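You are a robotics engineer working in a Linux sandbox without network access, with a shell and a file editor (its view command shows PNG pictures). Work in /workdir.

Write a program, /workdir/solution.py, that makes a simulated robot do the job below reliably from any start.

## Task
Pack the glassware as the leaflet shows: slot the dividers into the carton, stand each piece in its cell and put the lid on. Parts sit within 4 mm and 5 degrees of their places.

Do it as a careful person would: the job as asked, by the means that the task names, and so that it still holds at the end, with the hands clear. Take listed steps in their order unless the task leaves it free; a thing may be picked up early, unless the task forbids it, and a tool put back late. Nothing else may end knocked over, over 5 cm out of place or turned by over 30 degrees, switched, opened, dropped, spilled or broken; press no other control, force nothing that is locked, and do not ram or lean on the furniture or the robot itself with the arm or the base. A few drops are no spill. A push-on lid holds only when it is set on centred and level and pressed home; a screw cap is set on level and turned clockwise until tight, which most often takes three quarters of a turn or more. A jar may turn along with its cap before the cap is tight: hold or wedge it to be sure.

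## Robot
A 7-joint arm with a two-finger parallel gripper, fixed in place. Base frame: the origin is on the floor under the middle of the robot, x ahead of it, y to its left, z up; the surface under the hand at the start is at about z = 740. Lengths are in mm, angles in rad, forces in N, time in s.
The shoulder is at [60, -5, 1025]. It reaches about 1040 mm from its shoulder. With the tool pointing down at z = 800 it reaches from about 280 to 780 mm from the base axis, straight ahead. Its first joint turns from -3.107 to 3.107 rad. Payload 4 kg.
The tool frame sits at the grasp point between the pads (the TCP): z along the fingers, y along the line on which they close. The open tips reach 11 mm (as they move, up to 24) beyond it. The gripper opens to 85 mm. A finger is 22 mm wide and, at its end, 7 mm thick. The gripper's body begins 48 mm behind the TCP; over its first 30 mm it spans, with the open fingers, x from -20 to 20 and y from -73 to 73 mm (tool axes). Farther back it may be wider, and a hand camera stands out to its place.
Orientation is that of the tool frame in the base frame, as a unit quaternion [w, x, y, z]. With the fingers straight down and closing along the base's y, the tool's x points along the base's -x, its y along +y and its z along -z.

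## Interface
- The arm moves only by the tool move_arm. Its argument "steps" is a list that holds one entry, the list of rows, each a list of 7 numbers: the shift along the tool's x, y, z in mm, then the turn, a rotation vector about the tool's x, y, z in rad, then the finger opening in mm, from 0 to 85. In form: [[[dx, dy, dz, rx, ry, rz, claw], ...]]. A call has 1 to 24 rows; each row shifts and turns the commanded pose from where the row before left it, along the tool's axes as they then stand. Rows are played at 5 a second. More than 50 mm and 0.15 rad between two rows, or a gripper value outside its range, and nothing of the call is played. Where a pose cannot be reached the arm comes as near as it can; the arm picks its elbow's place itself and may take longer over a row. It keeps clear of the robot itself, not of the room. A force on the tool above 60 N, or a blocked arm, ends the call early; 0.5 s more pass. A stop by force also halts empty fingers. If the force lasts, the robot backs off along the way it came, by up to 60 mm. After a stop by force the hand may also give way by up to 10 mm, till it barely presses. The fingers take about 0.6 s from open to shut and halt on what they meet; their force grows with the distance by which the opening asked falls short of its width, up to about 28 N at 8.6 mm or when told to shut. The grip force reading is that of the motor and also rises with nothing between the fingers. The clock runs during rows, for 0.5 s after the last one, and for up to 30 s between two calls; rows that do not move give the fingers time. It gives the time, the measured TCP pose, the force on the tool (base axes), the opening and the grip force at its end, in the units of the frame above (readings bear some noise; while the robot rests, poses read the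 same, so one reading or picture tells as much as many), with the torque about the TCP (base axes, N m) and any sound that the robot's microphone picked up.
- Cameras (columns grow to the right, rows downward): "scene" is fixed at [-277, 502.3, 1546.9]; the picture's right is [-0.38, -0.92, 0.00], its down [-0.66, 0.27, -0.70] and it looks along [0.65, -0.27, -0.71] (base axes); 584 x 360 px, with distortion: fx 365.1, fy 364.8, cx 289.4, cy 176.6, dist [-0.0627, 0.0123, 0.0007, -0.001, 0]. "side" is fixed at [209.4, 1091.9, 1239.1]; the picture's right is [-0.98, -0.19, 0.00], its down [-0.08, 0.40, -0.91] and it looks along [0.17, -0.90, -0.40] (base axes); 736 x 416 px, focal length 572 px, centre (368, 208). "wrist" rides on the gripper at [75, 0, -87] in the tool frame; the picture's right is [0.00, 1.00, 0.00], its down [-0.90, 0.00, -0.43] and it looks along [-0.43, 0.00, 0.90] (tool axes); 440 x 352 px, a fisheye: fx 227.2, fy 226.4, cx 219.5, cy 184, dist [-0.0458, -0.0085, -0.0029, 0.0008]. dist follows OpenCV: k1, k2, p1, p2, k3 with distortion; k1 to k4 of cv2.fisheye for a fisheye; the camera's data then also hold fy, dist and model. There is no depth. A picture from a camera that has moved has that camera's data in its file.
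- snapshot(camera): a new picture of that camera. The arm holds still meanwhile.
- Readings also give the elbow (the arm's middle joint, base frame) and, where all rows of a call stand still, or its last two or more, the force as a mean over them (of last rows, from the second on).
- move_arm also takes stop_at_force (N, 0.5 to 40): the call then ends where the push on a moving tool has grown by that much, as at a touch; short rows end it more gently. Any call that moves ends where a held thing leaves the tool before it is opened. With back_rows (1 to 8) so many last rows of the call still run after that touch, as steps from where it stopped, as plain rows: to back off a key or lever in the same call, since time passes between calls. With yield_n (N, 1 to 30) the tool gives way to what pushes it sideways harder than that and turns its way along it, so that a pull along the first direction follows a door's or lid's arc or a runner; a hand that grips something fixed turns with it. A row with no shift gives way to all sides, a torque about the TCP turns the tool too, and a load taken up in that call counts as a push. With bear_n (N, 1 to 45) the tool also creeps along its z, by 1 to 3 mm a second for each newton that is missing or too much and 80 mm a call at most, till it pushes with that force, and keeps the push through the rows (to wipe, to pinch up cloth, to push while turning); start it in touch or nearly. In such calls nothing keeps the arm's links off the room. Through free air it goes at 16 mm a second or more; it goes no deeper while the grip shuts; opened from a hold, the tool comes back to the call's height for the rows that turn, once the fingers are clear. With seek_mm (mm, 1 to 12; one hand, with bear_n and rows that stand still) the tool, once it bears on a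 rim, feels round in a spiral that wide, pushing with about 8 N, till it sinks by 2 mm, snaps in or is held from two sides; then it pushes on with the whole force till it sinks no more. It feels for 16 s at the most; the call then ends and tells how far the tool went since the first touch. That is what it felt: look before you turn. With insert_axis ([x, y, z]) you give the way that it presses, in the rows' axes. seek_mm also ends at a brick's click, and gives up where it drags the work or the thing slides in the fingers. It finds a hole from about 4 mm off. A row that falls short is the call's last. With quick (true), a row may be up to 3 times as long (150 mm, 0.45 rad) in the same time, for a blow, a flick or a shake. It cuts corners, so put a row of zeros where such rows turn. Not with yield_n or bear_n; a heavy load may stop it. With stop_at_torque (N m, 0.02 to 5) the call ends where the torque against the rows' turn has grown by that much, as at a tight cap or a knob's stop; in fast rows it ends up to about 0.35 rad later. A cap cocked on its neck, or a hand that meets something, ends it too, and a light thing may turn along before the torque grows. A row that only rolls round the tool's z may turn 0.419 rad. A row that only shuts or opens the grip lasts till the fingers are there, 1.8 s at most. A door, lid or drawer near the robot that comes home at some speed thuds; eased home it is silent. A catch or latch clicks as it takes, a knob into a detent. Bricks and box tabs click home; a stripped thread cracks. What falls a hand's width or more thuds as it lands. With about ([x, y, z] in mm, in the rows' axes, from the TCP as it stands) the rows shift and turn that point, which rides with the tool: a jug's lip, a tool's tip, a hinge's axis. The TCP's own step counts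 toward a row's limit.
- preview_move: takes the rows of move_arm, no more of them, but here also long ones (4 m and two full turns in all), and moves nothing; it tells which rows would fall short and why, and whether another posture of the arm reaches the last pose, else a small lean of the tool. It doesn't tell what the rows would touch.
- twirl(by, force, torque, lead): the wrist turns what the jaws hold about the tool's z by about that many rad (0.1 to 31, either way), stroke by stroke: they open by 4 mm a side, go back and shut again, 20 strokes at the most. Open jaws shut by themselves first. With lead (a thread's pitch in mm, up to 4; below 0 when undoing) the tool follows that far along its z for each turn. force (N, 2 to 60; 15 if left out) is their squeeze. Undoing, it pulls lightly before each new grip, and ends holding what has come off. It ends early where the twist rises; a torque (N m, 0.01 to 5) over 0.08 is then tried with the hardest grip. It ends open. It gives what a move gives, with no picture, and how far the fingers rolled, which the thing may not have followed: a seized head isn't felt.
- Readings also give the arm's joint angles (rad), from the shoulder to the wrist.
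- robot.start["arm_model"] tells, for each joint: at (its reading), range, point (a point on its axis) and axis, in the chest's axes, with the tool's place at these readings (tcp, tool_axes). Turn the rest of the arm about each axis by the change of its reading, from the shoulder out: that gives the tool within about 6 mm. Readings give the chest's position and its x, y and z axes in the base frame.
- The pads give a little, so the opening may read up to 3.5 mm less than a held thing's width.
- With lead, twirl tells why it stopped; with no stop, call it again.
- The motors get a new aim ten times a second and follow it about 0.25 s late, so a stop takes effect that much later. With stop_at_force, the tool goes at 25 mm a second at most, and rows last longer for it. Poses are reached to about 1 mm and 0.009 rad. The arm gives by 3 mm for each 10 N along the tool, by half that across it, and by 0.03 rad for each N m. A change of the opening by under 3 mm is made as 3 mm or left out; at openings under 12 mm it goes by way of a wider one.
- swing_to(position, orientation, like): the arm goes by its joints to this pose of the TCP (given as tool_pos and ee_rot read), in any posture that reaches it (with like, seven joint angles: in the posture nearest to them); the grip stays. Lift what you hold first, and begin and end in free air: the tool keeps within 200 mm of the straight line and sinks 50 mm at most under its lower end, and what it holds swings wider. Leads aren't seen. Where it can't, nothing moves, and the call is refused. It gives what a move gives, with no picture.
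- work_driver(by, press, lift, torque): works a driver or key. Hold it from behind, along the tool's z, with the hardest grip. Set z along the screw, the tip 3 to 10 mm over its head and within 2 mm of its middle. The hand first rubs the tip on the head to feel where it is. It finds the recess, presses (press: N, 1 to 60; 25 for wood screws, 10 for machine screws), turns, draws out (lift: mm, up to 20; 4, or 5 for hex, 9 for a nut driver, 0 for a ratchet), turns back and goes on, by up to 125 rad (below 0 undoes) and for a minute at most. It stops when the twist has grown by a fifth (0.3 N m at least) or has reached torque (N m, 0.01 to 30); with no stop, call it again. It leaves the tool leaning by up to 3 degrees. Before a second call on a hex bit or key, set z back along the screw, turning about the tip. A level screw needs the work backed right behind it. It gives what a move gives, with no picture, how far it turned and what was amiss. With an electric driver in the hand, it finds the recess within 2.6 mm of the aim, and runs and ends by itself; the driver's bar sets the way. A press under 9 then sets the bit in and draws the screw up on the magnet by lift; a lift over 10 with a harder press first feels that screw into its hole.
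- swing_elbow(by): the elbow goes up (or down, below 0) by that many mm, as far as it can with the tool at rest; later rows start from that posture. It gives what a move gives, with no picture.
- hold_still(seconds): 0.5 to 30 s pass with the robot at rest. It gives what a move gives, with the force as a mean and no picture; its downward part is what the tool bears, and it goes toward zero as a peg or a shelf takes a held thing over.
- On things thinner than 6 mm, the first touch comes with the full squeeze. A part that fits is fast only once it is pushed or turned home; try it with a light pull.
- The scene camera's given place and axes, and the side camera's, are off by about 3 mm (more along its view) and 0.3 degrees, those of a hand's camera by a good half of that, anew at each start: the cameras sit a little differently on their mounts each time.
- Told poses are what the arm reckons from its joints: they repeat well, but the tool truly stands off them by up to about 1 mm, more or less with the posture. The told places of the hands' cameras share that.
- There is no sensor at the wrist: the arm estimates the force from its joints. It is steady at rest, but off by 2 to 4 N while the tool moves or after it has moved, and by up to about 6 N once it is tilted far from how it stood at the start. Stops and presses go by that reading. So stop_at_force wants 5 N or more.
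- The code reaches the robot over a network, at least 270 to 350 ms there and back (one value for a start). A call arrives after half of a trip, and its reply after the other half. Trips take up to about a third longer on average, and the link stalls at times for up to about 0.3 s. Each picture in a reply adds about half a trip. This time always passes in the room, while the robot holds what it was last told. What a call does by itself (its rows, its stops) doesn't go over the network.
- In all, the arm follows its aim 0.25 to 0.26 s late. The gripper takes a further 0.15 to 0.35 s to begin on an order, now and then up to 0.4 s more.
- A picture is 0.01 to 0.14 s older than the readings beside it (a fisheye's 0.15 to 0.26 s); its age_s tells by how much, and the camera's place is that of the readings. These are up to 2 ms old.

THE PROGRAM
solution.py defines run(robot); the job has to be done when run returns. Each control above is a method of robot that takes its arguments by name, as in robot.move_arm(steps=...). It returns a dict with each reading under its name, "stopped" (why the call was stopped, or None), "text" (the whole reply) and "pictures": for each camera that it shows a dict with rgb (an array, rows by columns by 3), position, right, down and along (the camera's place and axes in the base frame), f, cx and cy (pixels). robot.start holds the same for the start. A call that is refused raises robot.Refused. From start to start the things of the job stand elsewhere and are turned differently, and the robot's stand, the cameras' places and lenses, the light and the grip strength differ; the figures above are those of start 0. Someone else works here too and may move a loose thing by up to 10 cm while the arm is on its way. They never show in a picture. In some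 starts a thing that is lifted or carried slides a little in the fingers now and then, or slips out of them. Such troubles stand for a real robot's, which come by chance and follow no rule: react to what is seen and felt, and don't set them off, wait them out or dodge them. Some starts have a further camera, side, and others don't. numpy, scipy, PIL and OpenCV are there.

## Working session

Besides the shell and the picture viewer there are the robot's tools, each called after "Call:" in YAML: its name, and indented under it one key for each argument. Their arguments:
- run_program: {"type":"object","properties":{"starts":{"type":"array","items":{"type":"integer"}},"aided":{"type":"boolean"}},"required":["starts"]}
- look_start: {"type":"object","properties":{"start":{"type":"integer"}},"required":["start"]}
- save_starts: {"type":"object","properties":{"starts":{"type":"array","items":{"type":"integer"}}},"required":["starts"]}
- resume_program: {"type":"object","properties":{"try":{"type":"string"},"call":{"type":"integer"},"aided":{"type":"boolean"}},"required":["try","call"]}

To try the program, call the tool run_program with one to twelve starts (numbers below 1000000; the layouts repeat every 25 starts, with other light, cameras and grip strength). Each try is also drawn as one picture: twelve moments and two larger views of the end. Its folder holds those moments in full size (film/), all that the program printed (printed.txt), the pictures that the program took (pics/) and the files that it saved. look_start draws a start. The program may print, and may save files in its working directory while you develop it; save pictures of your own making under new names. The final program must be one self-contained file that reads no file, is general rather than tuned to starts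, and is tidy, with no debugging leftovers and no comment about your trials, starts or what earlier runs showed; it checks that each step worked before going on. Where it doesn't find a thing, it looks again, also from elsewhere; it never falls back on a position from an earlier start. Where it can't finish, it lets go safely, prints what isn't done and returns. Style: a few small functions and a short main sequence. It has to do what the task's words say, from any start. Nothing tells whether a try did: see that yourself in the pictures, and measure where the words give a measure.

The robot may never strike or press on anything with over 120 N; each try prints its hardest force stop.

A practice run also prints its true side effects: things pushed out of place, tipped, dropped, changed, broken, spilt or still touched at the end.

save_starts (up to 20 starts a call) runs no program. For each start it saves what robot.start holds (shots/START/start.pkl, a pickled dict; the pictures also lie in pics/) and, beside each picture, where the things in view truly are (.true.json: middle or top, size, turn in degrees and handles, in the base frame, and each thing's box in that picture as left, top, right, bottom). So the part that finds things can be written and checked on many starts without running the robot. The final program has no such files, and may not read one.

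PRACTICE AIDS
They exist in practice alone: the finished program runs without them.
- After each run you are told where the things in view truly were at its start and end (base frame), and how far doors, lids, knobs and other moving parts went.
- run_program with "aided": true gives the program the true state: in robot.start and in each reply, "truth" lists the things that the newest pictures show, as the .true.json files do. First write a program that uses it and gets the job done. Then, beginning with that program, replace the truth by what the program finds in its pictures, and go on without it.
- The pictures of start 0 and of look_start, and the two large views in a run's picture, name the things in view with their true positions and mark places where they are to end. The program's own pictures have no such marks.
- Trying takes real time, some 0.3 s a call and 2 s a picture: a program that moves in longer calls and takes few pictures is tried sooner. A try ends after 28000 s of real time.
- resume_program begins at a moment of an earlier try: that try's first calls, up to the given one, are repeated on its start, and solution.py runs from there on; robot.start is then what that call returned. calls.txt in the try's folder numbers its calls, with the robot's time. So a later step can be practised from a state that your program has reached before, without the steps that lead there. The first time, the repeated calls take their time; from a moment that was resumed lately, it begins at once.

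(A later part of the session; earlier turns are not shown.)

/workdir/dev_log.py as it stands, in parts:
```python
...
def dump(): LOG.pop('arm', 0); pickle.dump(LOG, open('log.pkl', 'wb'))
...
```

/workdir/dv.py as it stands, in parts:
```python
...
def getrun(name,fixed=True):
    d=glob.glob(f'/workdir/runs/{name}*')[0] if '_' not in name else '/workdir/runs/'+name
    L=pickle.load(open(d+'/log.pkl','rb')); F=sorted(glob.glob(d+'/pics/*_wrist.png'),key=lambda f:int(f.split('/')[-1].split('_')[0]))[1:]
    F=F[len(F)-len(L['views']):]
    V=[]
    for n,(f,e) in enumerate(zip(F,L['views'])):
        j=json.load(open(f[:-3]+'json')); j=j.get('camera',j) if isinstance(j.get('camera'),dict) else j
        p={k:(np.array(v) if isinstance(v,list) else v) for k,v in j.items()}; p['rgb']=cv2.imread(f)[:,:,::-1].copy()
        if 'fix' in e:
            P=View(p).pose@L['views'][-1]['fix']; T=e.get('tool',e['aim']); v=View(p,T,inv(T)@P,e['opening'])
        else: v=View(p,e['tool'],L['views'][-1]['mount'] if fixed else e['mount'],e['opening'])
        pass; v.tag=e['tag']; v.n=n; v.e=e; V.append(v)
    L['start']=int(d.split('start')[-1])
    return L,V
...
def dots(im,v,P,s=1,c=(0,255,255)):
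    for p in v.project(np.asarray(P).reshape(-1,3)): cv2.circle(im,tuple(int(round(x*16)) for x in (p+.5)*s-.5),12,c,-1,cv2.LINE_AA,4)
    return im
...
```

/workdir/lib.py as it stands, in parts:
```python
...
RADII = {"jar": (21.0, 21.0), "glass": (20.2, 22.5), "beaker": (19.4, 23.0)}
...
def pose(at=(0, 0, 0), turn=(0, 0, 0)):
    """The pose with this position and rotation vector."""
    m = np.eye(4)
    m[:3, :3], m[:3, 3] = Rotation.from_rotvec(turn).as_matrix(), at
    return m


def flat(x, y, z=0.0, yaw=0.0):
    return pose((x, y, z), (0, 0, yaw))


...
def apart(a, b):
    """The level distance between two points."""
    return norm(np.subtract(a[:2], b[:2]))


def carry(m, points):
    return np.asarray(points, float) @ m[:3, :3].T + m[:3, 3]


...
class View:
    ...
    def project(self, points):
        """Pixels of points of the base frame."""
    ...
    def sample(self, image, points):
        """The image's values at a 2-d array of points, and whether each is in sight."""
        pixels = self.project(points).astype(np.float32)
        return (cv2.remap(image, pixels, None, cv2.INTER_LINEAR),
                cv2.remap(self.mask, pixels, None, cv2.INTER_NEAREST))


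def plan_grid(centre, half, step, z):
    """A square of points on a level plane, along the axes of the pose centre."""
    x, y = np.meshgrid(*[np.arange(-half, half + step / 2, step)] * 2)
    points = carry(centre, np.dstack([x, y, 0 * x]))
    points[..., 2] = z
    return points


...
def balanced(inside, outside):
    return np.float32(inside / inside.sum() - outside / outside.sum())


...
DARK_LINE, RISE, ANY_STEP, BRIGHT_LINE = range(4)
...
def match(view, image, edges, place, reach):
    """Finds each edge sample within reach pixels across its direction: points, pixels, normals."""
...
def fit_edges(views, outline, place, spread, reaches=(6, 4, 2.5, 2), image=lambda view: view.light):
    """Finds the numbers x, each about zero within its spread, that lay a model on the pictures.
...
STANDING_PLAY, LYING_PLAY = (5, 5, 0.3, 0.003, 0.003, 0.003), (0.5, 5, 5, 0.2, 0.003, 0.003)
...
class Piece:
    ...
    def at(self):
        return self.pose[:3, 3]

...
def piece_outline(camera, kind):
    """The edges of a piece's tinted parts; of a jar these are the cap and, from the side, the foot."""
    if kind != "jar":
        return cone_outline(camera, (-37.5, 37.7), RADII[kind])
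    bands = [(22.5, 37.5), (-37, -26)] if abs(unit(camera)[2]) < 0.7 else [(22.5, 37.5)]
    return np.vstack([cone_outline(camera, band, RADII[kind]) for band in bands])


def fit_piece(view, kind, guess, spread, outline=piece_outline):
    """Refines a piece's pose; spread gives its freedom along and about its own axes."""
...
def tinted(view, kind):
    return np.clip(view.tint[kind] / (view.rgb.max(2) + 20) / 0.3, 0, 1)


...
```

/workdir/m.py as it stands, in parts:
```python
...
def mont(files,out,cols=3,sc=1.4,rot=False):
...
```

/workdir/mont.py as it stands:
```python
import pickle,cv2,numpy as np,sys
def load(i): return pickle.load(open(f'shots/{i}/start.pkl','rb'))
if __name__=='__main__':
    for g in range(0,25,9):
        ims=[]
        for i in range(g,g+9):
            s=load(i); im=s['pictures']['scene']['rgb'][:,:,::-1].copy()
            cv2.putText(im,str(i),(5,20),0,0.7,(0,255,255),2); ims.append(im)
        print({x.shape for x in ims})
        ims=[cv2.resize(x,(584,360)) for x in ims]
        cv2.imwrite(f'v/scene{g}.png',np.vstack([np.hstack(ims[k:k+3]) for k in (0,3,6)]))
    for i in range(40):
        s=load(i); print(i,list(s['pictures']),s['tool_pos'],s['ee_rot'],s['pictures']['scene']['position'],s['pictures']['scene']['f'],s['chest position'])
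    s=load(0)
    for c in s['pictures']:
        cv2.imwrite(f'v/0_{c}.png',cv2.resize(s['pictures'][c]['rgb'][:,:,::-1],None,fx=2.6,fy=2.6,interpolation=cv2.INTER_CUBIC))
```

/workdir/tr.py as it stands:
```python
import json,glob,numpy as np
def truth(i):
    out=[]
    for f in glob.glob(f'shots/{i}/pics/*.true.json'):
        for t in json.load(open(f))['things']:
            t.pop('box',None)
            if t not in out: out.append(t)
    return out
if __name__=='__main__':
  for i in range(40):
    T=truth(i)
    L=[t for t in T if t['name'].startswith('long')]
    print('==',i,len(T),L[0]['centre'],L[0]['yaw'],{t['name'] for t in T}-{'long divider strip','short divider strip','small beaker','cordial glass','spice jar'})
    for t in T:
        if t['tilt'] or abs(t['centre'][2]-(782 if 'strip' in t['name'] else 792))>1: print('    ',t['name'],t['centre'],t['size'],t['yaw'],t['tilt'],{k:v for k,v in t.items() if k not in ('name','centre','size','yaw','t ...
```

```bash
cd /workdir && cat > salv.py <<'EOF'
import pickle,glob
for f in glob.glob('runs/015_*/log.pkl'):
    u=pickle._Unpickler(open(f,'rb'))
    try: u.load(); continue
    except Exception as e: pass
    V=[v for v in u.memo.values() if isinstance(v,dict) and 'mount' in v and 'truth' in v]
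    n=len(glob.glob(f[:-7]+'pics/*_wrist.png'))-1
    print(f,len(V),n)
    pickle.dump(dict(views=V,head=True),open(f,'wb'))
EOF
python3 salv.py; sed -i "s/    F=F\[len(F)-len(L\['views'\]):\]/    F=F if L.get('head') else F[len(F)-len(L['views']):]/" dv.py
cat > nt.sh <<'EOF'
#!/bin/bash
# nt.sh run t0 t1 : notes between two times, short
awk -v a=${2:-0} -v b=${3:-99999} '$1>=a && $1<=b' runs/$1/notes.txt | sed 's/mean force.*//; s/tool \[[^]]*\]//; s/grasp \[[^]]*\]//; s/; the commanded pose.*//' | cut -c1-${4:-170}
EOF
./nt.sh 015_start123 80 125; echo; ./nt.sh 015_start305 83 180; ./nt.sh 015_start305 360 410
```

```text
runs/015_start117/log.pkl 288 308
runs/015_start123/log.pkl 96 109
runs/015_start222/log.pkl 96 98
runs/015_start103/log.pkl 96 109
runs/015_start305/log.pkl 96 106
runs/015_start519/log.pkl 96 101
runs/015_start408/log.pkl 48 67
runs/015_start120/log.pkl 72 94
83 v10 rack 1.00 [-0.4 -189.9 810.0 | 0 0 0] F [0.6, 0.2, 0.0] w 85.0
92 v11 SHORT [-16.8 0.3 44.5 | 1 -0 1] stopped in row 5: the held thing left the tool
92 v11 TROUBLE the arm was stopped on its way F [0.3, 0.0, -0.7] w 0.0 stopped in row 5: the held thing left the tool
98 v13 rack 1.00 [0.6 -189.8 810.0 | 0 0 -1] F [-0.2, 1.2, 0.1] w 84.7
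110 v15   carton 0.79 [0.1 0.5 -0.0 | 0 0 -3] F [1.1, -0.8, 0.0] w 2.8
110 v15 hover 1.00 [-0.1 -0.1 0.0 | -0 -0 1] [-0.8 0.2 -0.0 | 0 -0 -1] [0.1 0.5 -0.0 | 0 0 -3] F [1.1, -0.8, 0.0] w 2.8
120 v15 down 1.62 F [0.8, -0.1, 3.4] w 2.8
124 v16 seated 0.96 [-0.0 -29.1 814.0 | 0 0 2] F [0.2, 0.4, -2.2] w 16.8
124 v16 == divider 3 F [0.2, 0.4, -2.2] w 16.8

85 v10 rack 1.00 [0.1 -190.1 810.0 | 0 0 1] F [-2.1, -0.8, -0.1] w 85.2
94 v11 SHORT [-16.6 -0.4 45.9 | 3 -3 -1] stopped in row 5: the held thing left the tool
94 v11 TROUBLE the arm was stopped on its way F [-0.3, -0.6, 0.0] w 0.0 stopped in row 5: the held thing left the tool
101 v13 rack 1.00 [0.1 -190.2 810.0 | 0 0 3] F [-1.9, 0.0, 0.0] w 85.2
115 v15   carton 0.85 [-0.4 0.3 0.6 | 0 0 1] F [-1.6, -1.0, -0.1] w 2.8
115 v15 hover 1.00 [0.1 -0.0 0.0 | 0 0 0] [-0.5 0.2 -0.0 | 0 0 -3] [-0.4 0.3 0.6 | 0 0 1] F [-1.6, -1.0, -0.1] w 2.8
126 v15 down 1.15 F [-0.1, -0.8, 1.1] w 2.8
129 v16 seated 0.92 [-0.0 -29.4 814.0 | 0 0 1] F [-0.8, -1.7, -0.6] w 16.8
129 v16 == divider 3 F [-0.8, -1.7, -0.6] w 16.8
134 v17 rack 1.00 [285.3 -200.5 810.0 | 0 0 -2] F [-0.6, -0.9, 0.8] w 85.2
149 v19   carton 0.81 [-0.4 -0.6 -0.3 | 0 0 1] F [0.8, 0.0, 0.7] w 2.8
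149 v19 hover 1.00 [2.7 -0.0 0.0 | 0 -0 0] [-0.3 0.2 0.0 | 0 0 -1] [-0.4 -0.6 -0.3 | 0 0 1] F [0.8, 0.0, 0.7] w 2.8
149 v19 TROUBLE the divider has slid in the fingers F [0.8, 0.0, 0.7] w 2.8
171 v21 rack 0.96 [284.9 -199.9 810.0 | 0 0 1] F [-1.3, -0.6, 0.0] w 85.2
363 v45 field g(-276,-95)0.97 b(-171,-1)1.00 g(-263,-172)0.98 b(-196,64)1.00 b(-197,-95)0.69 j(-410,-209)0.95 j(-345,102)1.00 j(-349,-83)1.00 g(-276,64)1.00 g(-288,0)0.90
368 v46 near 0.93 [0.8 0.0 -0.3 | 0 -1 -0]  F [-0.9, -0.2, -0.1] w 62.4
376 v46 SHORT [-0.5 0.1 30.3 | 4 -3 -0] stopped in row 5: the held thing left the tool
376 v46 TROUBLE the arm was stopped on its way F [-0.6, 0.6, -0.4] w 28.4 stopped in row 5: the held thing left the tool
381 v48 field g(-276,-95)0.97 b(-171,-1)1.00 g(-263,-172)0.98 b(-196,64)1.00 b(-197,-95)0.69 j(-410,-209)0.95 j(-345,102)1.00 j(-346,-85)0.97 g(-276,64)1.00 g(-287,-1)0.9
386 v49 near 0.88 [0.3 -0.2 -0.2 | -0 -1 -0]  F [0.8, 0.0, 0.5] w 62.4
405 v50 down 1.39 F [-0.8, -0.9, -0.3] w 44.0
408 v51   filled 0.70 [-0.8 -0.1 0.0 | -0 0 0] F [-2.0, 0.0, -1.1] w 58.0
408 v51 == jar 3 F [-2.0, 0.0, -1.1] w 58.0
```

```bash
cd /workdir && ./nt.sh 015_start120 425 650 200; echo; ./nt.sh 015_start408 330 400 260
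```

```text
428 v55 down 1.87 F [0.0, -1.0, 2.7] w 45.2
431 v56   filled 1.00 [0.1 -0.3 0.6 | -1 1 0] F [1.4, 0.7, 1.9] w 59.2
431 v56 == glass 3 F [1.4, 0.7, 1.9] w 59.2
436 v57 field b(-179,-80)0.92 g_(-530,-121)1.00 b(-188,86)0.92 b(-186,-204)0.92 b(-187,-1)1.00 g_(-253,208)1.00 F [1.0, -1.2, 0.4] w 85.2
440 v58   ways 0.94 0.61 F [2.5, -1.6, 2.5] w 62.5
440 v58 near 0.94 [-0.4 -0.4 0.9 | -1 -1 0]  F [2.5, -1.6, 2.5] w 62.5
445 v58 SHORT [-0.4 0.5 -3.7 | 1 -4 2] stopped in row 10: the force on the tool changed by as much as was asked
445 v58 TROUBLE the way to the glass is blocked F [1.6, -1.7, 0.4] w 62.5 stopped in row 10: the force on the tool changed by as much as was asked
449 v60 field b(-179,-80)0.92 g_(-530,-121)1.00 b(-188,86)0.92 b(-186,-204)0.92 b(-187,-1)1.00 g_(-253,208)1.00 F [2.2, -3.3, 1.7] w 62.5
454 v61   ways 0.89 0.69 F [2.4, -1.0, 1.6] w 62.5
454 v61 near 0.89 [-0.5 -0.1 0.9 | 0 -2 0]  F [2.4, -1.0, 1.6] w 62.5
476 v62 SHORT [0.5 1.2 -1.8 | -7 3 3] stopped in row 14: the force on the tool changed by as much as was asked
476 v62 down 2.25 F [-0.7, 0.3, 2.1] w 43.5 stopped in row 14: the force on the tool changed by as much as was asked
485 v63 field b(-179,-80)0.92 g_(-530,-121)1.00 b(-188,86)0.92 b(-186,-204)0.92 b(-187,-1)1.00 g_(-1,-175)0.99 F [1.7, -1.4, 2.8] w 85.2
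492 v64   ways 0.95 0.58 F [2.6, -1.1, 0.5] w 62.5
492 v64 near 0.95 [-0.2 0.2 0.5 | 9 5 0]  F [2.6, -1.1, 0.5] w 62.5
514 v65 down 2.16 F [3.4, -3.0, 7.0] w 43.2
524 v66 field b(-179,-80)0.92 g_(-530,-121)1.00 b(-188,86)0.92 b(-186,-204)0.92 b(-187,-1)1.00 g(-1,-174)0.89 F [1.5, -0.1, 1.4] w 85.2
529 v67 near 0.96 [0.5 -1.0 0.5 | -0 -0 0]  F [1.3, 0.3, 3.6] w 62.0
546 v68 down 2.03 F [-1.7, -0.4, 3.2] w 45.2
549 v69   filled 0.92 [0.4 0.7 0.6 | -1 1 0] F [1.3, -2.9, 1.3] w 59.2
549 v69 == glass 4 F [1.3, -2.9, 1.3] w 59.2
555 v70 field b(-179,-80)0.92 b(-188,86)0.92 b(-186,-204)0.92 b(-187,-1)1.00 g_(-530,-121)0.99 F [2.7, -0.4, 2.8] w 85.2
561 v71   ways 1.00 0.47 F [1.2, 0.7, 2.9] w 62.5
561 v71 near 1.00 [1.0 -0.1 -0.0 | 3 -5 -0]  F [1.2, 0.7, 2.9] w 62.5
584 v72 SHORT [32.1 2.1 -10.4 | 5 -8 1] None F [3.5, -2.2, 3.2] w 42.8 out of reach, approached as far as the arm can: row 3 (row 3: joint 6, 7 at its end (1 is at the shoulder); short by 5.0 mm and 0
584 v72 down 33.77 F [3.5, -2.2, 3.2] w 42.8 out of reach, approached as far as the arm can: row 3 (row 3: joint 6, 7 at its end (1 is at the shoulder); short by 5.0 mm and 0.017 rad)
584 v72 TROUBLE the glass does not go down F [3.5, -2.2, 3.2] w 42.8 out of reach, approached as far as the arm can: row 3 (row 3: joint 6, 7 at its end (1 is at the shoulder); short by 5.0 mm and 0.0
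611 v74 field b(-179,-80)0.92 b(-188,86)0.92 b(-186,-204)0.92 b(-187,-1)1.00 g_(-532,-129)0.97 F [2.6, -0.6, 1.8] w 56.8
617 v75   ways 0.98 0.56 F [-0.6, -1.3, 2.9] w 62.0
617 v75 near 0.98 [1.3 -0.1 -0.4 | 2 -6 -0]  F [-0.6, -1.3, 2.9] w 62.0
640 v76 SHORT [31.0 2.7 -11.0 | 2 -8 1] None F [2.8, -1.1, 3.8] w 43.2 out of reach, approached as far as the arm can: row 3 (row 3: joint 6, 7 at its end (1 is at the shoulder); short by 5.0 mm and 0
640 v76 down 33.02 F [2.8, -1.1, 3.8] w 43.2 out of reach, approached as far as the arm can: row 3 (row 3: joint 6, 7 at its end (1 is at the shoulder); short by 5.0 mm and 0.017 rad)
640 v76 TROUBLE the glass does not go down F [2.8, -1.1, 3.8] w 43.2 out of reach, approached as far as the arm can: row 3 (row 3: joint 6, 7 at its end (1 is at the shoulder); short by 5.0 mm and 0.0

344 v44 down 0.76 F [0.0, -1.2, 1.7] w 44.0
347 v45   filled 0.76 [-0.9 -1.1 -0.1 | -0 1 -0] F [-0.5, 0.4, -1.1] w 57.9
347 v45 == jar 4 F [-0.5, 0.4, -1.1] w 57.9
351 v46 field g(-275,-95)0.94 b(-194,64)0.93 g(-331,-192)0.96 b(-195,-15)0.66 b(-190,-114)0.68 g(-275,-14)0.90 g_(-310,204)0.90 j_(-364,191)0.59 F [-0.8, 1.1, -0.4] w 85.1
356 v47 near 0.83 [1.3 0.9 1.2 | 2 -5 0]  F [-0.6, -0.1, 0.3] w 62.4
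374 v48 down 1.65 F [-0.2, 0.0, 4.1] w 45.6
382 v49 field g(-275,-95)0.94 g(-331,-192)0.96 b(-195,-15)0.66 b(-190,-114)0.68 g(-275,-14)0.90 b(0,-175)0.00 g_(-310,204)0.91 j_(-364,191)0.56 F [1.5, 2.3, -0.3] w 85.1
388 v50 near 0.00 [-0.0 0.0 0.0 | 0 -0 0]  F [1.6, 0.0, -0.9] w 62.4
388 v50 TROUBLE the glass is not where it was seen F [1.6, 0.0, -0.9] w 62.4
392 v52 field g(-275,-95)0.94 g(-331,-192)0.96 b(-195,-15)0.66 b(-190,-114)0.68 g(-275,-14)0.90 b(0,-175)0.00 g_(-309,204)0.91 j_(-364,191)0.59 F [-0.2, 1.1, 1.2] w 62.4
398 v53 near 0.00 [-0.0 0.0 0.0 | 0 -0 0]  F [0.3, -0.2, 0.8] w 62.4
398 v53 TROUBLE the glass is not where it was seen F [0.3, -0.2, 0.8] w 62.4
```

```bash
cd /workdir && ./nt.sh 015_start117 215 330 230; ./nt.sh 015_start117 620 720 200; echo; grep -h filled runs/015_*/notes.txt | awk '{print $4}' | sort | uniq -c | awk '{printf "%s:%s ",$2,$1}'
```

```text
219 v26   carton 0.82 [-1.6 0.3 -0.5 | 0 0 1] F [0.6, 1.4, 1.7] w 2.7
219 v26 hover 1.00 [-0.0 0.1 0.0 | -0 -0 1] [0.4 -0.6 0.0 | 0 -0 1] [-1.6 0.3 -0.5 | 0 0 1] F [0.6, 1.4, 1.7] w 2.7
230 v26 down 2.06 F [1.1, -0.9, 5.6] w 2.7
234 v27 seated 0.96 [56.5 -0.0 814.0 | 0 0 1571] F [1.8, 0.2, 0.8] w 16.8
234 v27 == finding the pieces F [1.8, 0.2, 0.8] w 16.8
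251 v29   carton 0.89 [-0.4 -0.2 -0.2 | 0 0 0] F [0.0, 1.7, -0.1] w 16.8
258 v30 field j(-353,-16)1.00 j(-353,-95)0.93 j(-352,62)1.00 g(-273,-15)0.78 b(-193,-17)0.61 g(-426,-92)0.84 F [-0.3, 1.4, 0.4] w 16.8
262 v31 field j(-353,-16)1.00 j(-353,-95)0.93 j(-352,62)1.00 g(-273,-15)0.78 b(-193,-17)0.61 g(-426,-92)0.69 b(-194,-175)0.86 F [1.6, 0.4, -0.2] w 16.8
267 v32 field j(-353,-16)1.00 j(-353,-95)0.93 j(-352,62)1.00 g(-273,-15)0.78 b(-193,-17)0.61 g(-426,-92)0.69 b(-194,-175)0.86 g(-286,100)0.95 g_(-422,202)0.99 F [1.2, 1.0, 0.4] w 16.8
271 v33 field j(-353,-16)1.00 j(-353,-95)0.93 j(-352,62)1.00 g(-273,-15)0.78 b(-193,-17)0.61 g(-426,-92)0.69 b(-194,-175)0.86 g_(-422,202)0.99 g(-287,100)0.79 b(-203,92)0.70 F [0.7, 2.3, 0.0] w 16.8
271 v33 == jar 1 F [0.7, 2.3, 0.0] w 16.8
275 v34 field j(-353,-95)0.93 g(-273,-15)0.78 b(-193,-17)0.61 b(-194,-175)0.86 g_(-422,202)0.99 b(-203,92)0.70 j(-353,63)1.00 j(-353,-15)0.95 g(-287,100)0.88 g(-427,-92)1.00 F [0.7, 1.4, -0.3] w 16.8
281 v35 near 0.93 [0.9 0.9 0.4 | -0 -0 0]  F [1.8, 1.6, 1.3] w 62.4
301 v36 down 2.02 F [1.0, 2.0, 3.2] w 44.1
304 v37   filled 0.85 [-0.5 -0.9 0.2 | -1 0 0] F [1.0, -0.3, -1.0] w 58.8
304 v37 == jar 2 F [1.0, -0.3, -1.0] w 58.8
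309 v38 field j(-353,-95)0.93 g(-273,-15)0.78 b(-193,-17)0.61 b(-194,-175)0.86 g_(-422,202)0.99 b(-203,92)0.70 g(-287,100)0.88 g(-427,-92)1.00 j(-354,64)1.00 F [1.1, 1.3, -0.6] w 85.2
314 v39 near 0.00 [0.0 0.0 0.0 | -0 0 0]  F [1.3, 1.4, 0.2] w 62.4
314 v39 TROUBLE the jar is not where it was seen F [1.3, 1.4, 0.2] w 62.4
318 v41 field j(-353,-95)0.93 g(-273,-15)0.78 b(-193,-17)0.61 b(-194,-175)0.86 g_(-422,202)0.99 g(-287,100)0.88 g(-427,-92)1.00 j(-368,-26)0.97 b(-202,93)0.86 F [0.7, 1.6, -0.9] w 62.4
322 v42 field b(-193,-17)0.61 b(-194,-175)0.86 g_(-422,202)0.99 g(-287,100)0.88 b(-202,93)0.86 j(-367,-27)1.00 j(-353,-95)0.97 g(-273,-15)0.88 g(-427,-92)0.85 j(-268,-217)1.00 F [-0.4, 0.6, 0.0] w 62.4
326 v43 field b(-193,-17)0.61 b(-194,-175)0.86 g_(-422,202)0.99 g(-287,100)0.88 b(-202,93)0.86 j(-367,-27)1.00 j(-353,-95)0.97 g(-273,-15)0.88 g(-427,-92)0.85 j(-266,-218)0.84 b(-207,-97)0.56 F [0.9, 2.0, -0.3] w 62.4
330 v44 near 0.88 [0.3 0.1 0.4 | -0 0 0]  F [-0.7, 0.8, 0.6] w 62.4
621 v77 field b(-194,-175)0.86 b(-207,-97)0.56 b(-203,95)0.72 F [2.1, 0.4, -0.8] w 85.2
624 v78 field b(-194,-175)0.86 b(-207,-97)0.56 F [0.0, 1.1, 0.6] w 85.2
629 v79 field b(-194,-175)0.86 b(-193,-14)0.56 F [1.6, 1.5, 1.0] w 85.2
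631 v80 field b(-194,-175)0.86 b(-202,94)0.69 b(-195,-15)0.57 F [0.4, 0.5, 0.2] w 85.2
636 v81 near 0.77 [2.3 -0.3 1.0 | 2 -5 0]  F [0.4, 0.5, 0.6] w 62.1
654 v82 down 2.54 F [0.8, 1.1, 4.1] w 44.1
658 v83   filled 0.84 [-1.8 -1.5 0.6 | -1 1 0] F [0.3, 1.3, 0.3] w 57.9
658 v83 == beaker 2 F [0.3, 1.3, 0.3] w 57.9
663 v84 field b(-194,-175)0.86 F [0.4, 1.7, 0.2] w 85.2
668 v85 field b(-194,-174)0.57 F [0.1, 3.0, -0.7] w 85.2
673 v86 near 0.85 [0.5 -1.1 0.9 | 4 -6 0]  F [0.1, 0.0, 0.9] w 62.1
691 v87 down 2.30 F [-3.0, 2.3, 5.0] w 44.1
694 v88   filled 0.95 [-1.8 -1.3 0.3 | -0 0 0] F [0.5, 1.5, -0.5] w 57.9
694 v88 == beaker 3 F [0.5, 1.5, -0.5] w 57.9
699 v89 field  F [1.5, 1.5, 1.4] w 85.2
701 v90 field  F [0.4, 1.0, 0.2] w 85.2
706 v91 field  F [0.2, 1.8, 0.6] w 85.2
709 v92 field b(-203,92)0.70 F [-0.6, 0.2, 1.6] w 85.2
712 v93 field  F [1.2, 1.5, 0.0] w 85.2
716 v94 field b(-205,-96)0.58 F [1.1, 0.3, -1.1] w 85.2
720 v95 field  F [0.7, 1.6, 0.2] w 85.2

0.57:1 0.66:1 0.68:4 0.70:4 0.71:2 0.72:5 0.75:5 0.76:1 0.78:3 0.79:1 0.80:9 0.81:2 0.82:10 0.83:4 0.84:17 0.85:4 0.86:4 0.87:9 0.88:5 0.89:23 0.92:22 0.93:4 0.95:16 0.97:24 1.00:21 
```

```bash
cd /workdir && python3 dv.py 015_start408 "[30,32,33,45,46,47]" 3 1.3 && cp v/a.png v/b.png && python3 dv.py 015_start117 "[30,33,77,78,85,89]" 3 1.3
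```

```text
(no output)
```

View /workdir/v/b.png

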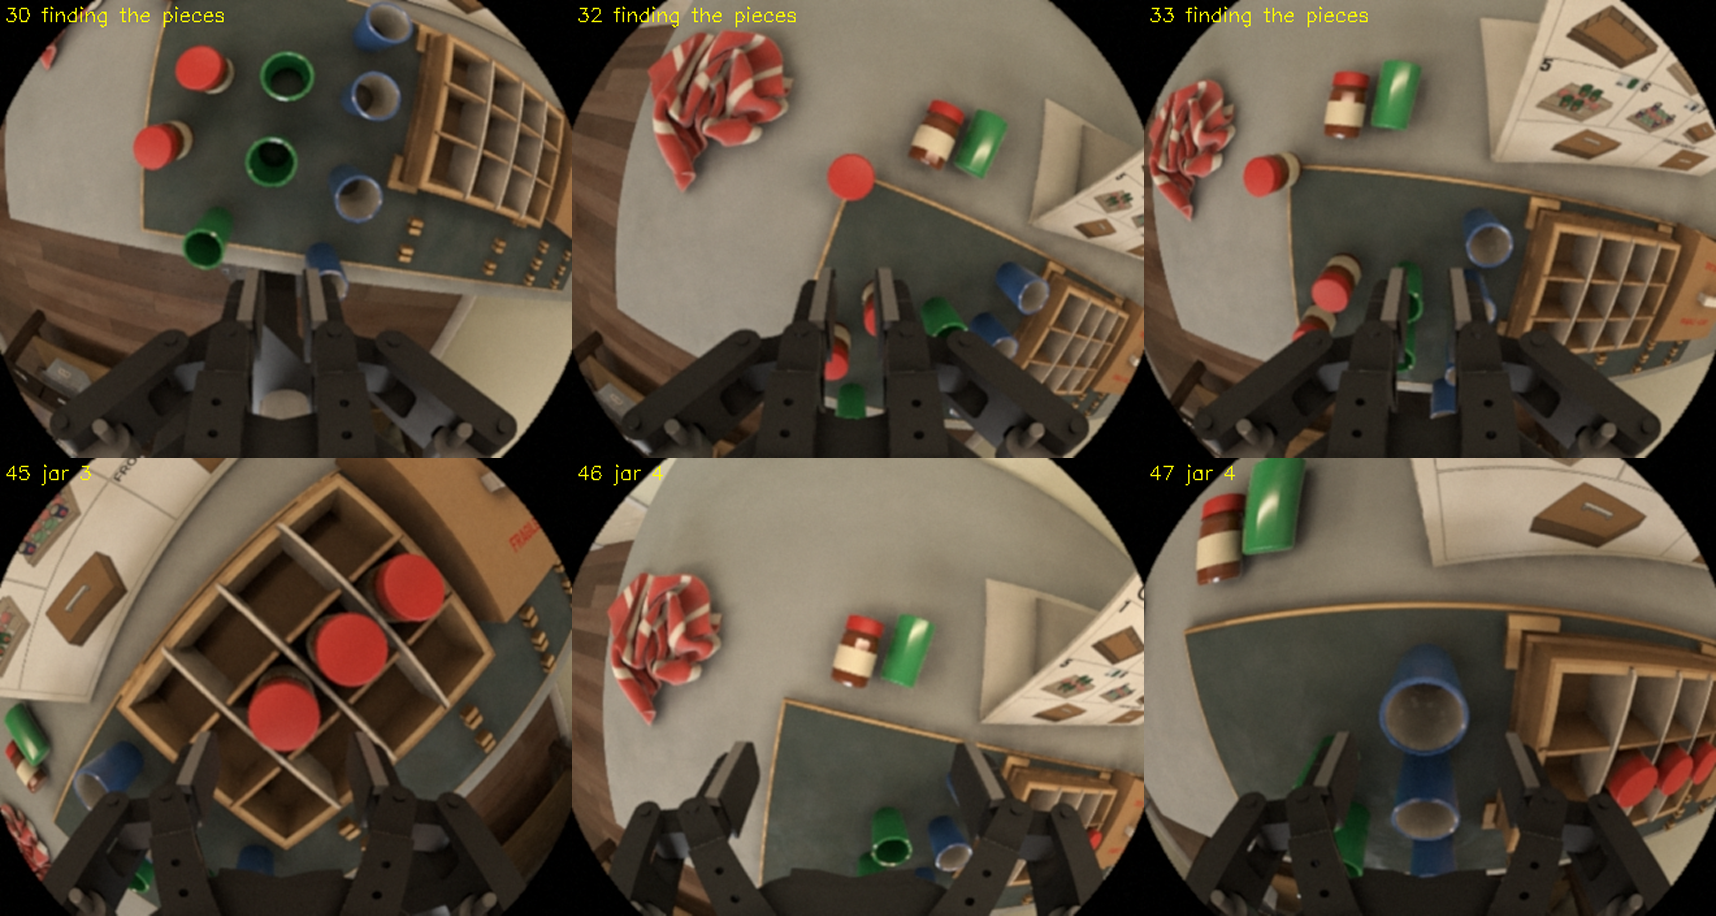

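View /workdir/v/a.png

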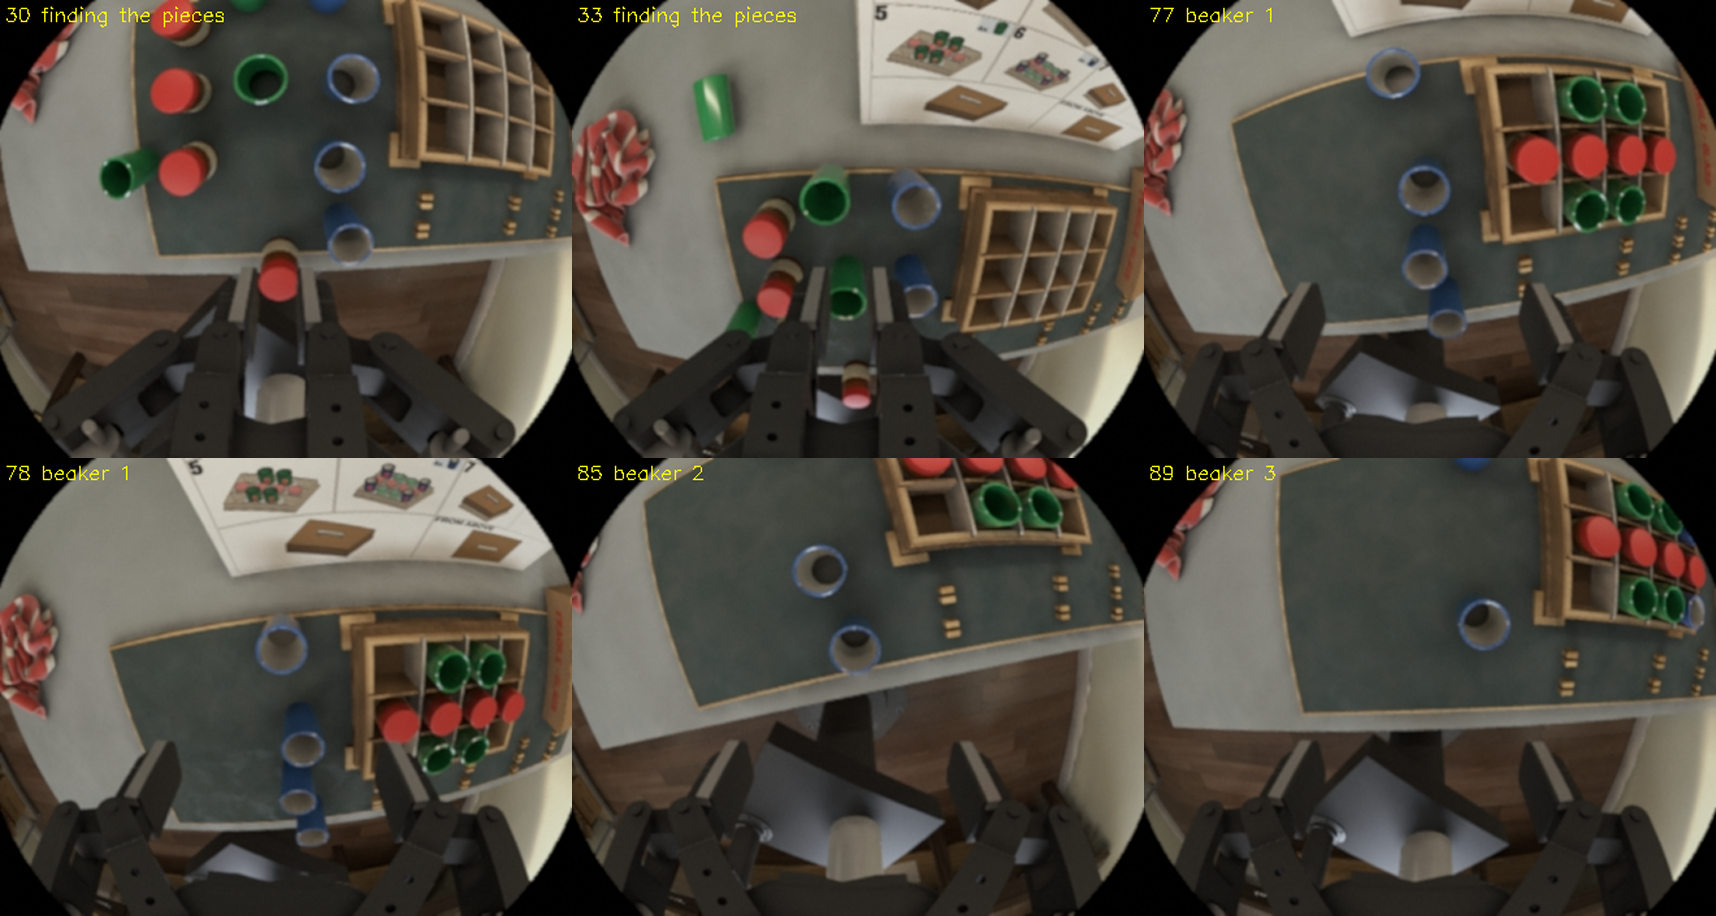

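```bash
cd /workdir && cat > t34.py <<'EOF'
exec(open('/workdir/dv.py').read().split("if __name__")[0])
KIND={'small beaker':'beaker','cordial glass':'glass','spice jar':'jar'}
def ringscore(view,kind,at):
    x, y = np.meshgrid(*[np.arange(-30, 31, 2.0)] * 2)
    ring = balanced(abs(np.hypot(x, y) - 20) < 2, abs(np.hypot(x, y) - 27) < 2)
    grid = plan_grid(flat(*at[:2]), 36, 2, 830); p,_=view.sample(tinted(view,kind),grid)
    return cv2.filter2D(p,-1,ring)[16:21,16:21].max()
def cases(run,maxd=60):
    L,V=getrun(run)
    for v in V[28:]:
        for t in v.e['truth'] or []:
            if t['name'] in KIND and 790<t['centre'][2]<794 and apart(t['centre'],v.pose[:3,3])<maxd and v.pose[2,3]>1030:
                yield v,KIND[t['name']],np.array(t['centre'],float)
if __name__=='__main__':
  for run in sorted(glob.glob('runs/015_*')):
    R={k:[] for k in RADII}
    for v,k,c in cases(run[5:]):
        p=fit_piece(v,k,flat(*c),STANDING_PLAY); R[k].append((ringscore(v,k,c),p.share,apart(p.at,c)))
    print(run[9:],*['%s n%d ring %.2f/%.2f share %.2f/%.2f err %.1f |'%(k[0],len(r),np.min(r,0)[0],np.median(r,0)[0],np.min(r,0)[1],np.median(r,0)[1],np.median(r,0)[2]) for k,r in R.items() if r])
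EOF
python3 t34.py
cat > t35.py <<'EOF'
exec(open('/workdir/dv.py').read().split("if __name__")[0])
ims=[]
for run,n in (('015_start117',89),('015_start117',85),('015_start117',77),('015_start408',30)):
    L,V=getrun(run); v=V[n]
    t=min((t for t in v.e['truth'] if 'beaker' in t['name']),key=lambda t:apart(t['centre'],v.pose[:3,3]))
    c=np.array(t['centre'],float); px=v.project(c+(0,0,38)).round().astype(int)
    p=fit_piece(v,'beaker',flat(*c),STANDING_PLAY)
    for im in (v.cam['rgb'][:,:,::-1].copy(), cv2.cvtColor(np.clip(v.tint['beaker']*4+40,0,255).astype(np.uint8),cv2.COLOR_GRAY2BGR)):
        im=cv2.resize(im,None,fx=5,fy=5,interpolation=cv2.INTER_CUBIC)
        E=piece_outline((inv(p.pose)@v.pose)[:3,3],'beaker'); dots(im,v,carry(p.pose,E[:,:3]),5)
        f=match(v,v.tint['beaker'],E,p.pose,2)
        for q in f[1]: cv2.circle(im,tuple(int(x) for x in (q+.5)*5),2,(0,0,255),-1)
        ims.append(im[(px[1]-36)*5:(px[1]+36)*5,(px[0]-36)*5:(px[0]+36)*5])
    print(p.share,len(E),len(f[1]),f[3],v.rgb[px[1],px[0]-22:px[0]-12].round().astype(int).tolist())
m.mont(ims,'v/a.png',4,1)
EOF
python3 t35.py
```

```text
start103 g n2 ring 0.76/0.79 share 0.75/0.83 err 1.4 | b n3 ring 0.32/0.32 share 0.47/0.50 err 0.2 |
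start117 g n2 ring 0.70/0.75 share 0.75/0.76 err 1.2 | b n13 ring 0.43/0.45 share 0.42/0.75 err 1.0 |
start120 j n1 ring 0.94/0.94 share 1.00/1.00 err 0.5 | g n2 ring 0.72/0.76 share 0.86/0.88 err 0.8 |
start123 g n1 ring 0.85/0.85 share 0.58/0.58 err 1.1 | b n2 ring 0.32/0.36 share 0.56/0.65 err 0.8 |
start222 g n1 ring 0.68/0.68 share 0.89/0.89 err 1.6 | b n2 ring 0.32/0.34 share 0.53/0.64 err 1.1 |
start305 g n2 ring 0.64/0.66 share 0.69/0.83 err 0.9 | b n1 ring 0.58/0.58 share 0.72/0.72 err 0.2 |
start408 j n2 ring 0.88/0.89 share 1.00/1.00 err 0.8 | g n2 ring 0.74/0.80 share 0.72/0.83 err 1.2 |
start519 g n2 ring 0.76/0.80 share 0.64/0.72 err 1.2 |
0.5714285714285714 46 27 41 [[66, 73, 78], [79, 88, 99], [81, 92, 109], [74, 85, 101], [67, 74, 84], [61, 63, 66], [56, 55, 50], [50, 47, 40], [43, 41, 32], [36, 33, 25]]
0.4166666666666667 36 26 36 [[61, 70, 74], [65, 77, 89], [68, 81, 99], [71, 81, 99], [81, 85, 93], [93, 91, 89], [98, 93, 82], [95, 90, 76], [94, 88, 75], [92, 87, 73]]
0.7222222222222222 42 36 36 [[136, 123, 109], [121, 116, 115], [98, 102, 114], [88, 96, 114], [92, 97, 109], [95, 95, 95], [98, 93, 84], [99, 92, 79], [98, 92, 77], [97, 91, 77]]
0.6595744680851063 48 46 47 [[42, 53, 66], [41, 53, 67], [45, 56, 72], [67, 76, 95], [95, 102, 122], [92, 97, 114], [70, 71, 81], [48, 47, 47], [43, 38, 32], [41, 36, 26]]
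```

View /workdir/v/a.png

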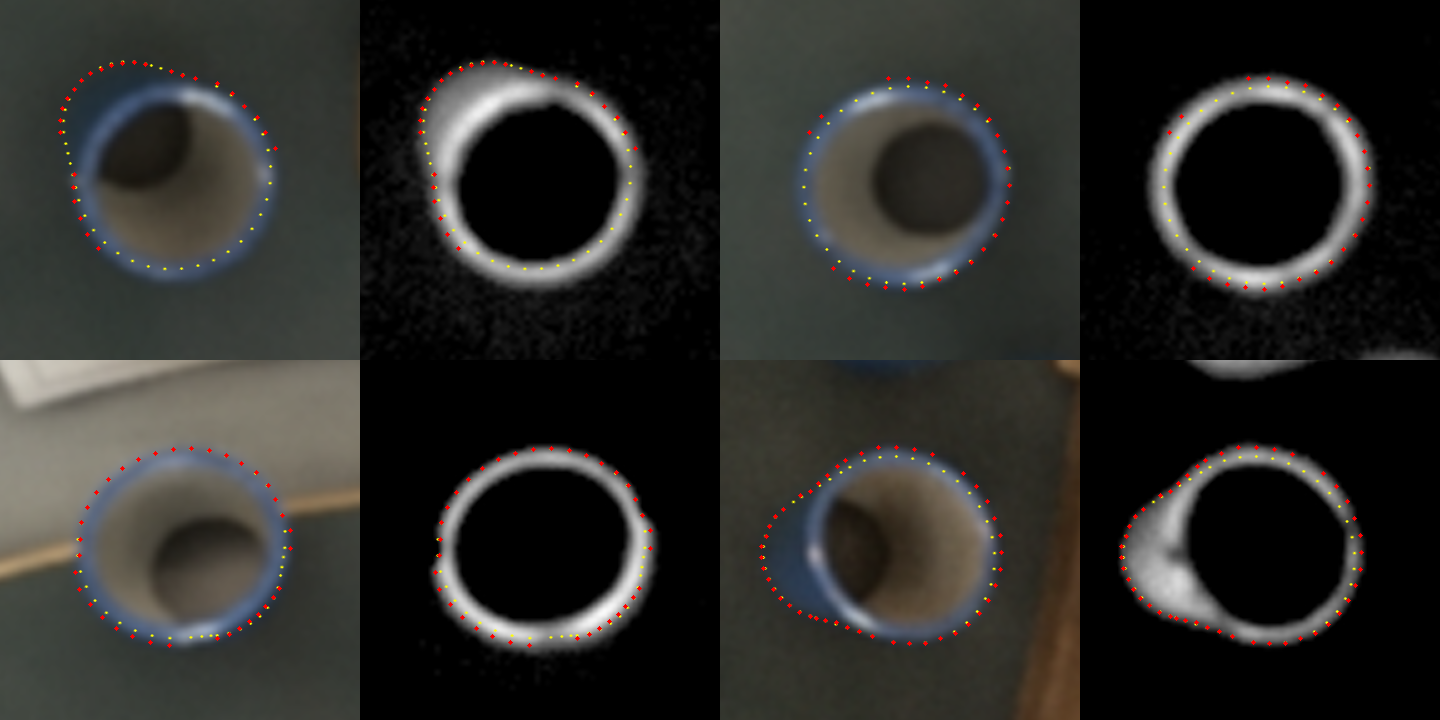

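```bash
cd /workdir && cat > t36.py <<'EOF'
exec(open('/workdir/dv.py').read().split("if __name__")[0])
KIND={'small beaker':'beaker','cordial glass':'glass','spice jar':'jar'}
def ring(r,z,kind,sgn):
    a=np.linspace(0,2*np.pi,36,endpoint=False); out=np.column_stack([np.cos(a),np.sin(a),0*a])
    return np.column_stack([out*r+(0,0,z),np.cross((0,0,1),out),sgn*out,np.full(36,kind)])
def fitp(v,k,g,outline,sw):
    x,s=fit_edges([v],outline,lambda x,view:g@pose(x[:3])@np.diag([1+x[3],1+x[3],1,1]),(5,5,.3,sw),image=lambda v:v.tint[k])
    return g[:3,3]+x[:3],s,x[3]
VAR={'old':lambda k:(lambda c:piece_outline(c,k),1e-4),'swell':lambda k:(lambda c:piece_outline(c,k),.04),
 'line':lambda k:(lambda c:ring(22 if k=='beaker' else 21,37.7,BRIGHT_LINE,1),.04),'inner':lambda k:(lambda c:ring(21 if k=='beaker' else 19.5,37.7,RISE,1),.04),
 'outer':lambda k:(lambda c:ring(RADII[k][1],37.7,RISE,-1),.04)}
R={}
for run in sorted(glob.glob('runs/015_*')):
    L,V=getrun(run[5:])
    for v in V[28:]:
        for t in v.e['truth'] or []:
            c=np.array(t['centre'],float)
            if t['name'] not in KIND or not 790<c[2]<797: continue
            k=KIND[t['name']]; d=apart(c,v.pose[:3,3]); h=v.pose[2,3]-830
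            px=v.project(c+(0,0,38)).round().astype(int)
            if not(20<px[0]<420 and 20<px[1]<300) or not v.mask[px[1]-15:px[1]+15,px[0]-15:px[0]+15].all(): continue
            cls=('cell' if c[2]>794 else 'free')+('-near' if h<150 and d<100 else '-top' if d<100 and h>150 else '-obl' if d<200 and h>150 else '-x')
            if cls.endswith('x'): continue
            for n,f in VAR.items():
                if k=='jar' and n not in('old','swell'): continue
                p,s,sw=fitp(v,k,flat(*(c+(1.5,-1,0))),*f(k)); R.setdefault((k,cls,n),[]).append((s,apart(p,c),sw))
for key in sorted(R):
    r=np.array(R[key]); print(*key,len(r),'share',np.percentile(r[:,0],(2,15,50)).round(2),'err',np.percentile(r[:,1],(50,90,100)).round(1),'sw',np.percentile(r[:,2],(5,50,95)).round(2))
EOF
python3 t36.py
```

```text
beaker cell-near inner 4 share [1. 1. 1.] err [0.9 1.  1.1] sw [-0.07 -0.06 -0.06]
beaker cell-near line 4 share [0.97 0.97 0.99] err [0.8 1.  1. ] sw [-0.03 -0.02 -0.02]
beaker cell-near old 4 share [0.42 0.43 0.44] err [1.  1.1 1.1] sw [-0.  0.  0.]
beaker cell-near outer 4 share [0.97 0.98 1.  ] err [0.7 1.  1. ] sw [0.01 0.01 0.02]
beaker cell-near swell 4 share [0.46 0.47 0.49] err [0.7 0.8 0.8] sw [0.   0.01 0.02]
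beaker cell-obl inner 84 share [0.92 0.97 1.  ] err [0.9 1.4 2.3] sw [-0.11 -0.09 -0.06]
beaker cell-obl line 84 share [0.92 1.   1.  ] err [0.8 1.4 2.3] sw [-0.03 -0.02 -0.01]
beaker cell-obl old 84 share [0.33 0.39 0.44] err [2.1 2.7 3.7] sw [-0.  0.  0.]
beaker cell-obl outer 84 share [0.74 0.81 0.92] err [0.9 1.6 2.8] sw [0.01 0.05 0.07]
beaker cell-obl swell 84 share [0.34 0.4  0.48] err [1.4 2.7 3.5] sw [-0.03  0.02  0.05]
beaker cell-top inner 72 share [0.92 1.   1.  ] err [0.9 1.5 2.8] sw [-0.09 -0.06 -0.04]
beaker cell-top line 72 share [0.94 0.97 1.  ] err [0.8 1.5 2.6] sw [-0.03 -0.03 -0.02]
beaker cell-top old 72 share [0.4  0.44 0.5 ] err [1.  1.7 2.8] sw [-0.  0.  0.]
beaker cell-top outer 72 share [0.83 0.94 0.97] err [0.9 1.7 2.6] sw [-0.01  0.01  0.04]
beaker cell-top swell 72 share [0.41 0.45 0.56] err [0.9 1.7 2.8] sw [-0.01  0.01  0.04]
beaker free-near inner 38 share [0.92 0.96 0.97] err [0.8 1.8 2. ] sw [-0.06 -0.05 -0.03]
beaker free-near line 38 share [0.92 0.94 0.97] err [0.8 1.9 2.1] sw [-0.03 -0.02 -0.01]
beaker free-near old 38 share [0.56 0.67 0.85] err [1.  1.4 1.6] sw [0. 0. 0.]
beaker free-near outer 38 share [0.72 0.77 0.83] err [0.8 1.8 2.1] sw [-0.    0.01  0.03]
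beaker free-near swell 38 share [0.75 0.8  0.9 ] err [0.7 1.5 1.6] sw [0.   0.02 0.04]
beaker free-obl inner 156 share [0.83 0.95 1.  ] err [0.8 1.6 2.6] sw [-0.1  -0.07 -0.05]
beaker free-obl line 156 share [0.78 0.92 0.97] err [0.9 1.6 2.8] sw [-0.03 -0.01  0.01]
beaker free-obl old 156 share [0.53 0.6  0.76] err [1.5 2.4 4. ] sw [0. 0. 0.]
beaker free-obl outer 156 share [0.53 0.64 0.78] err [1.  1.9 3. ] sw [0.03 0.06 0.1 ]
beaker free-obl swell 156 share [0.64 0.81 0.94] err [0.9 1.8 2.7] sw [0.01 0.04 0.09]
beaker free-top inner 131 share [1. 1. 1.] err [0.6 1.2 2.2] sw [-0.09 -0.08 -0.06]
beaker free-top line 131 share [0.99 1.   1.  ] err [0.6 1.2 2. ] sw [-0.02 -0.02 -0.01]
beaker free-top old 131 share [0.43 0.45 0.55] err [1.5 2.4 3.3] sw [0. 0. 0.]
beaker free-top outer 131 share [0.83 0.94 1.  ] err [0.8 1.2 2.2] sw [0.04 0.06 0.07]
beaker free-top swell 131 share [0.61 0.64 0.95] err [0.6 1.3 2.1] sw [0.03 0.06 0.07]
glass cell-near inner 15 share [0.81 0.81 0.93] err [0.6 1.2 1.3] sw [-0.02 -0.01  0.  ]
glass cell-near line 15 share [0.82 0.86 0.96] err [0.6 1.2 1.4] sw [0.01 0.02 0.03]
glass cell-near old 15 share [0.38 0.38 0.41] err [0.6 1.1 1.2] sw [0. 0. 0.]
glass cell-near outer 15 share [0.92 0.96 1.  ] err [0.6 1.3 1.4] sw [0.   0.02 0.03]
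glass cell-near swell 15 share [0.39 0.41 0.46] err [0.7 1.1 1.2] sw [0.   0.02 0.03]
glass cell-obl inner 210 share [0.51 0.67 0.86] err [1.  1.7 5.1] sw [-0.1  -0.07 -0.03]
glass cell-obl line 210 share [0.72 0.81 0.94] err [0.9 1.6 8.1] sw [-0.02  0.    0.01]
glass cell-obl old 210 share [0.33 0.38 0.43] err [ 1.3  2.2 11.9] sw [-0.  0.  0.]
glass cell-obl outer 210 share [0.75 0.83 0.92] err [0.9 1.6 8.7] sw [0.02 0.04 0.07]
glass cell-obl swell 210 share [0.35 0.4  0.45] err [ 1.   2.2 10.1] sw [-0.02  0.02  0.05]
glass cell-top inner 182 share [0.68 0.83 0.92] err [0.8 1.5 2.8] sw [-0.06 -0.02  0.  ]
glass cell-top line 182 share [0.85 0.92 0.97] err [0.8 1.5 2.9] sw [-0.    0.02  0.03]
glass cell-top old 182 share [0.39 0.42 0.48] err [0.9 1.8 3.2] sw [0. 0. 0.]
glass cell-top outer 182 share [0.91 0.97 1.  ] err [0.8 1.5 3. ] sw [0.01 0.02 0.05]
glass cell-top swell 182 share [0.42 0.46 0.57] err [0.7 1.6 3.2] sw [0.01 0.02 0.05]
glass free-near inner 37 share [0.6  0.76 0.86] err [0.6 1.3 1.9] sw [-0.02 -0.    0.01]
glass free-near line 37 share [0.8  0.86 0.92] err [0.7 1.4 2.2] sw [0.   0.02 0.03]
glass free-near old 37 share [0.65 0.85 0.92] err [0.7 1.3 1.5] sw [0. 0. 0.]
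glass free-near outer 37 share [0.85 0.89 0.94] err [0.6 1.2 1.8] sw [0.01 0.02 0.03]
glass free-near swell 37 share [0.81 0.9  0.96] err [0.6 1.2 1.6] sw [0.01 0.02 0.03]
glass free-obl inner 69 share [0.59 0.72 0.83] err [0.9 1.7 2.5] sw [-0.1  -0.07 -0.04]
glass free-obl line 69 share [0.76 0.89 0.92] err [0.9 1.6 2.4] sw [-0.01  0.    0.01]
glass free-obl old 69 share [0.74 0.84 0.91] err [0.7 1.4 2.7] sw [0. 0. 0.]
glass free-obl outer 69 share [0.71 0.81 0.89] err [0.9 1.6 2.6] sw [0.04 0.05 0.07]
glass free-obl swell 69 share [0.8  0.89 0.96] err [0.8 1.6 3. ] sw [0.01 0.03 0.05]
glass free-top inner 58 share [0.78 0.86 0.94] err [0.7 1.3 1.6] sw [-0.06 -0.04 -0.02]
glass free-top line 58 share [0.87 0.92 0.97] err [0.7 1.2 1.7] sw [0.   0.01 0.01]
glass free-top old 58 share [0.62 0.74 0.85] err [0.9 1.4 1.7] sw [0. 0. 0.]
glass free-top outer 58 share [0.86 0.89 0.94] err [0.7 1.2 1.6] sw [0.03 0.04 0.06]
glass free-top swell 58 share [0.8  0.87 0.97] err [0.7 1.2 2.1] sw [0.02 0.03 0.04]
jar cell-near old 4 share [0.5  0.53 0.61] err [0.7 1.  1.1] sw [0. 0. 0.]
jar cell-near swell 4 share [0.53 0.56 0.65] err [0.9 1.  1. ] sw [-0.02  0.    0.03]
jar cell-obl old 223 share [0.   0.68 0.85] err [1.1 1.8 3. ] sw [-0.  0.  0.]
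jar cell-obl swell 223 share [0.   0.7  0.88] err [1.1 1.8 2.9] sw [-0.01  0.01  0.03]
jar cell-top old 193 share [0.55 0.67 0.78] err [0.8 1.6 2.6] sw [-0.  0.  0.]
jar cell-top swell 193 share [0.6  0.71 0.82] err [0.8 1.5 2.7] sw [-0.03  0.    0.03]
jar free-near old 26 share [0.8  0.88 0.92] err [0.9 1.5 1.8] sw [-0.  0.  0.]
jar free-near swell 26 share [0.84 0.88 0.92] err [0.9 1.3 1.8] sw [-0.01  0.01  0.02]
jar free-obl old 31 share [0.88 0.91 0.98] err [1.  1.5 2.3] sw [-0.  0.  0.]
jar free-obl swell 31 share [0.9  0.95 0.98] err [0.9 1.6 2.3] sw [-0.01  0.01  0.03]
jar free-top old 38 share [0.84 0.89 0.96] err [0.8 1.4 1.8] sw [-0.  0.  0.]
jar free-top swell 38 share [0.87 0.95 0.97] err [0.7 1.3 1.6] sw [-0.01  0.01  0.03]
```

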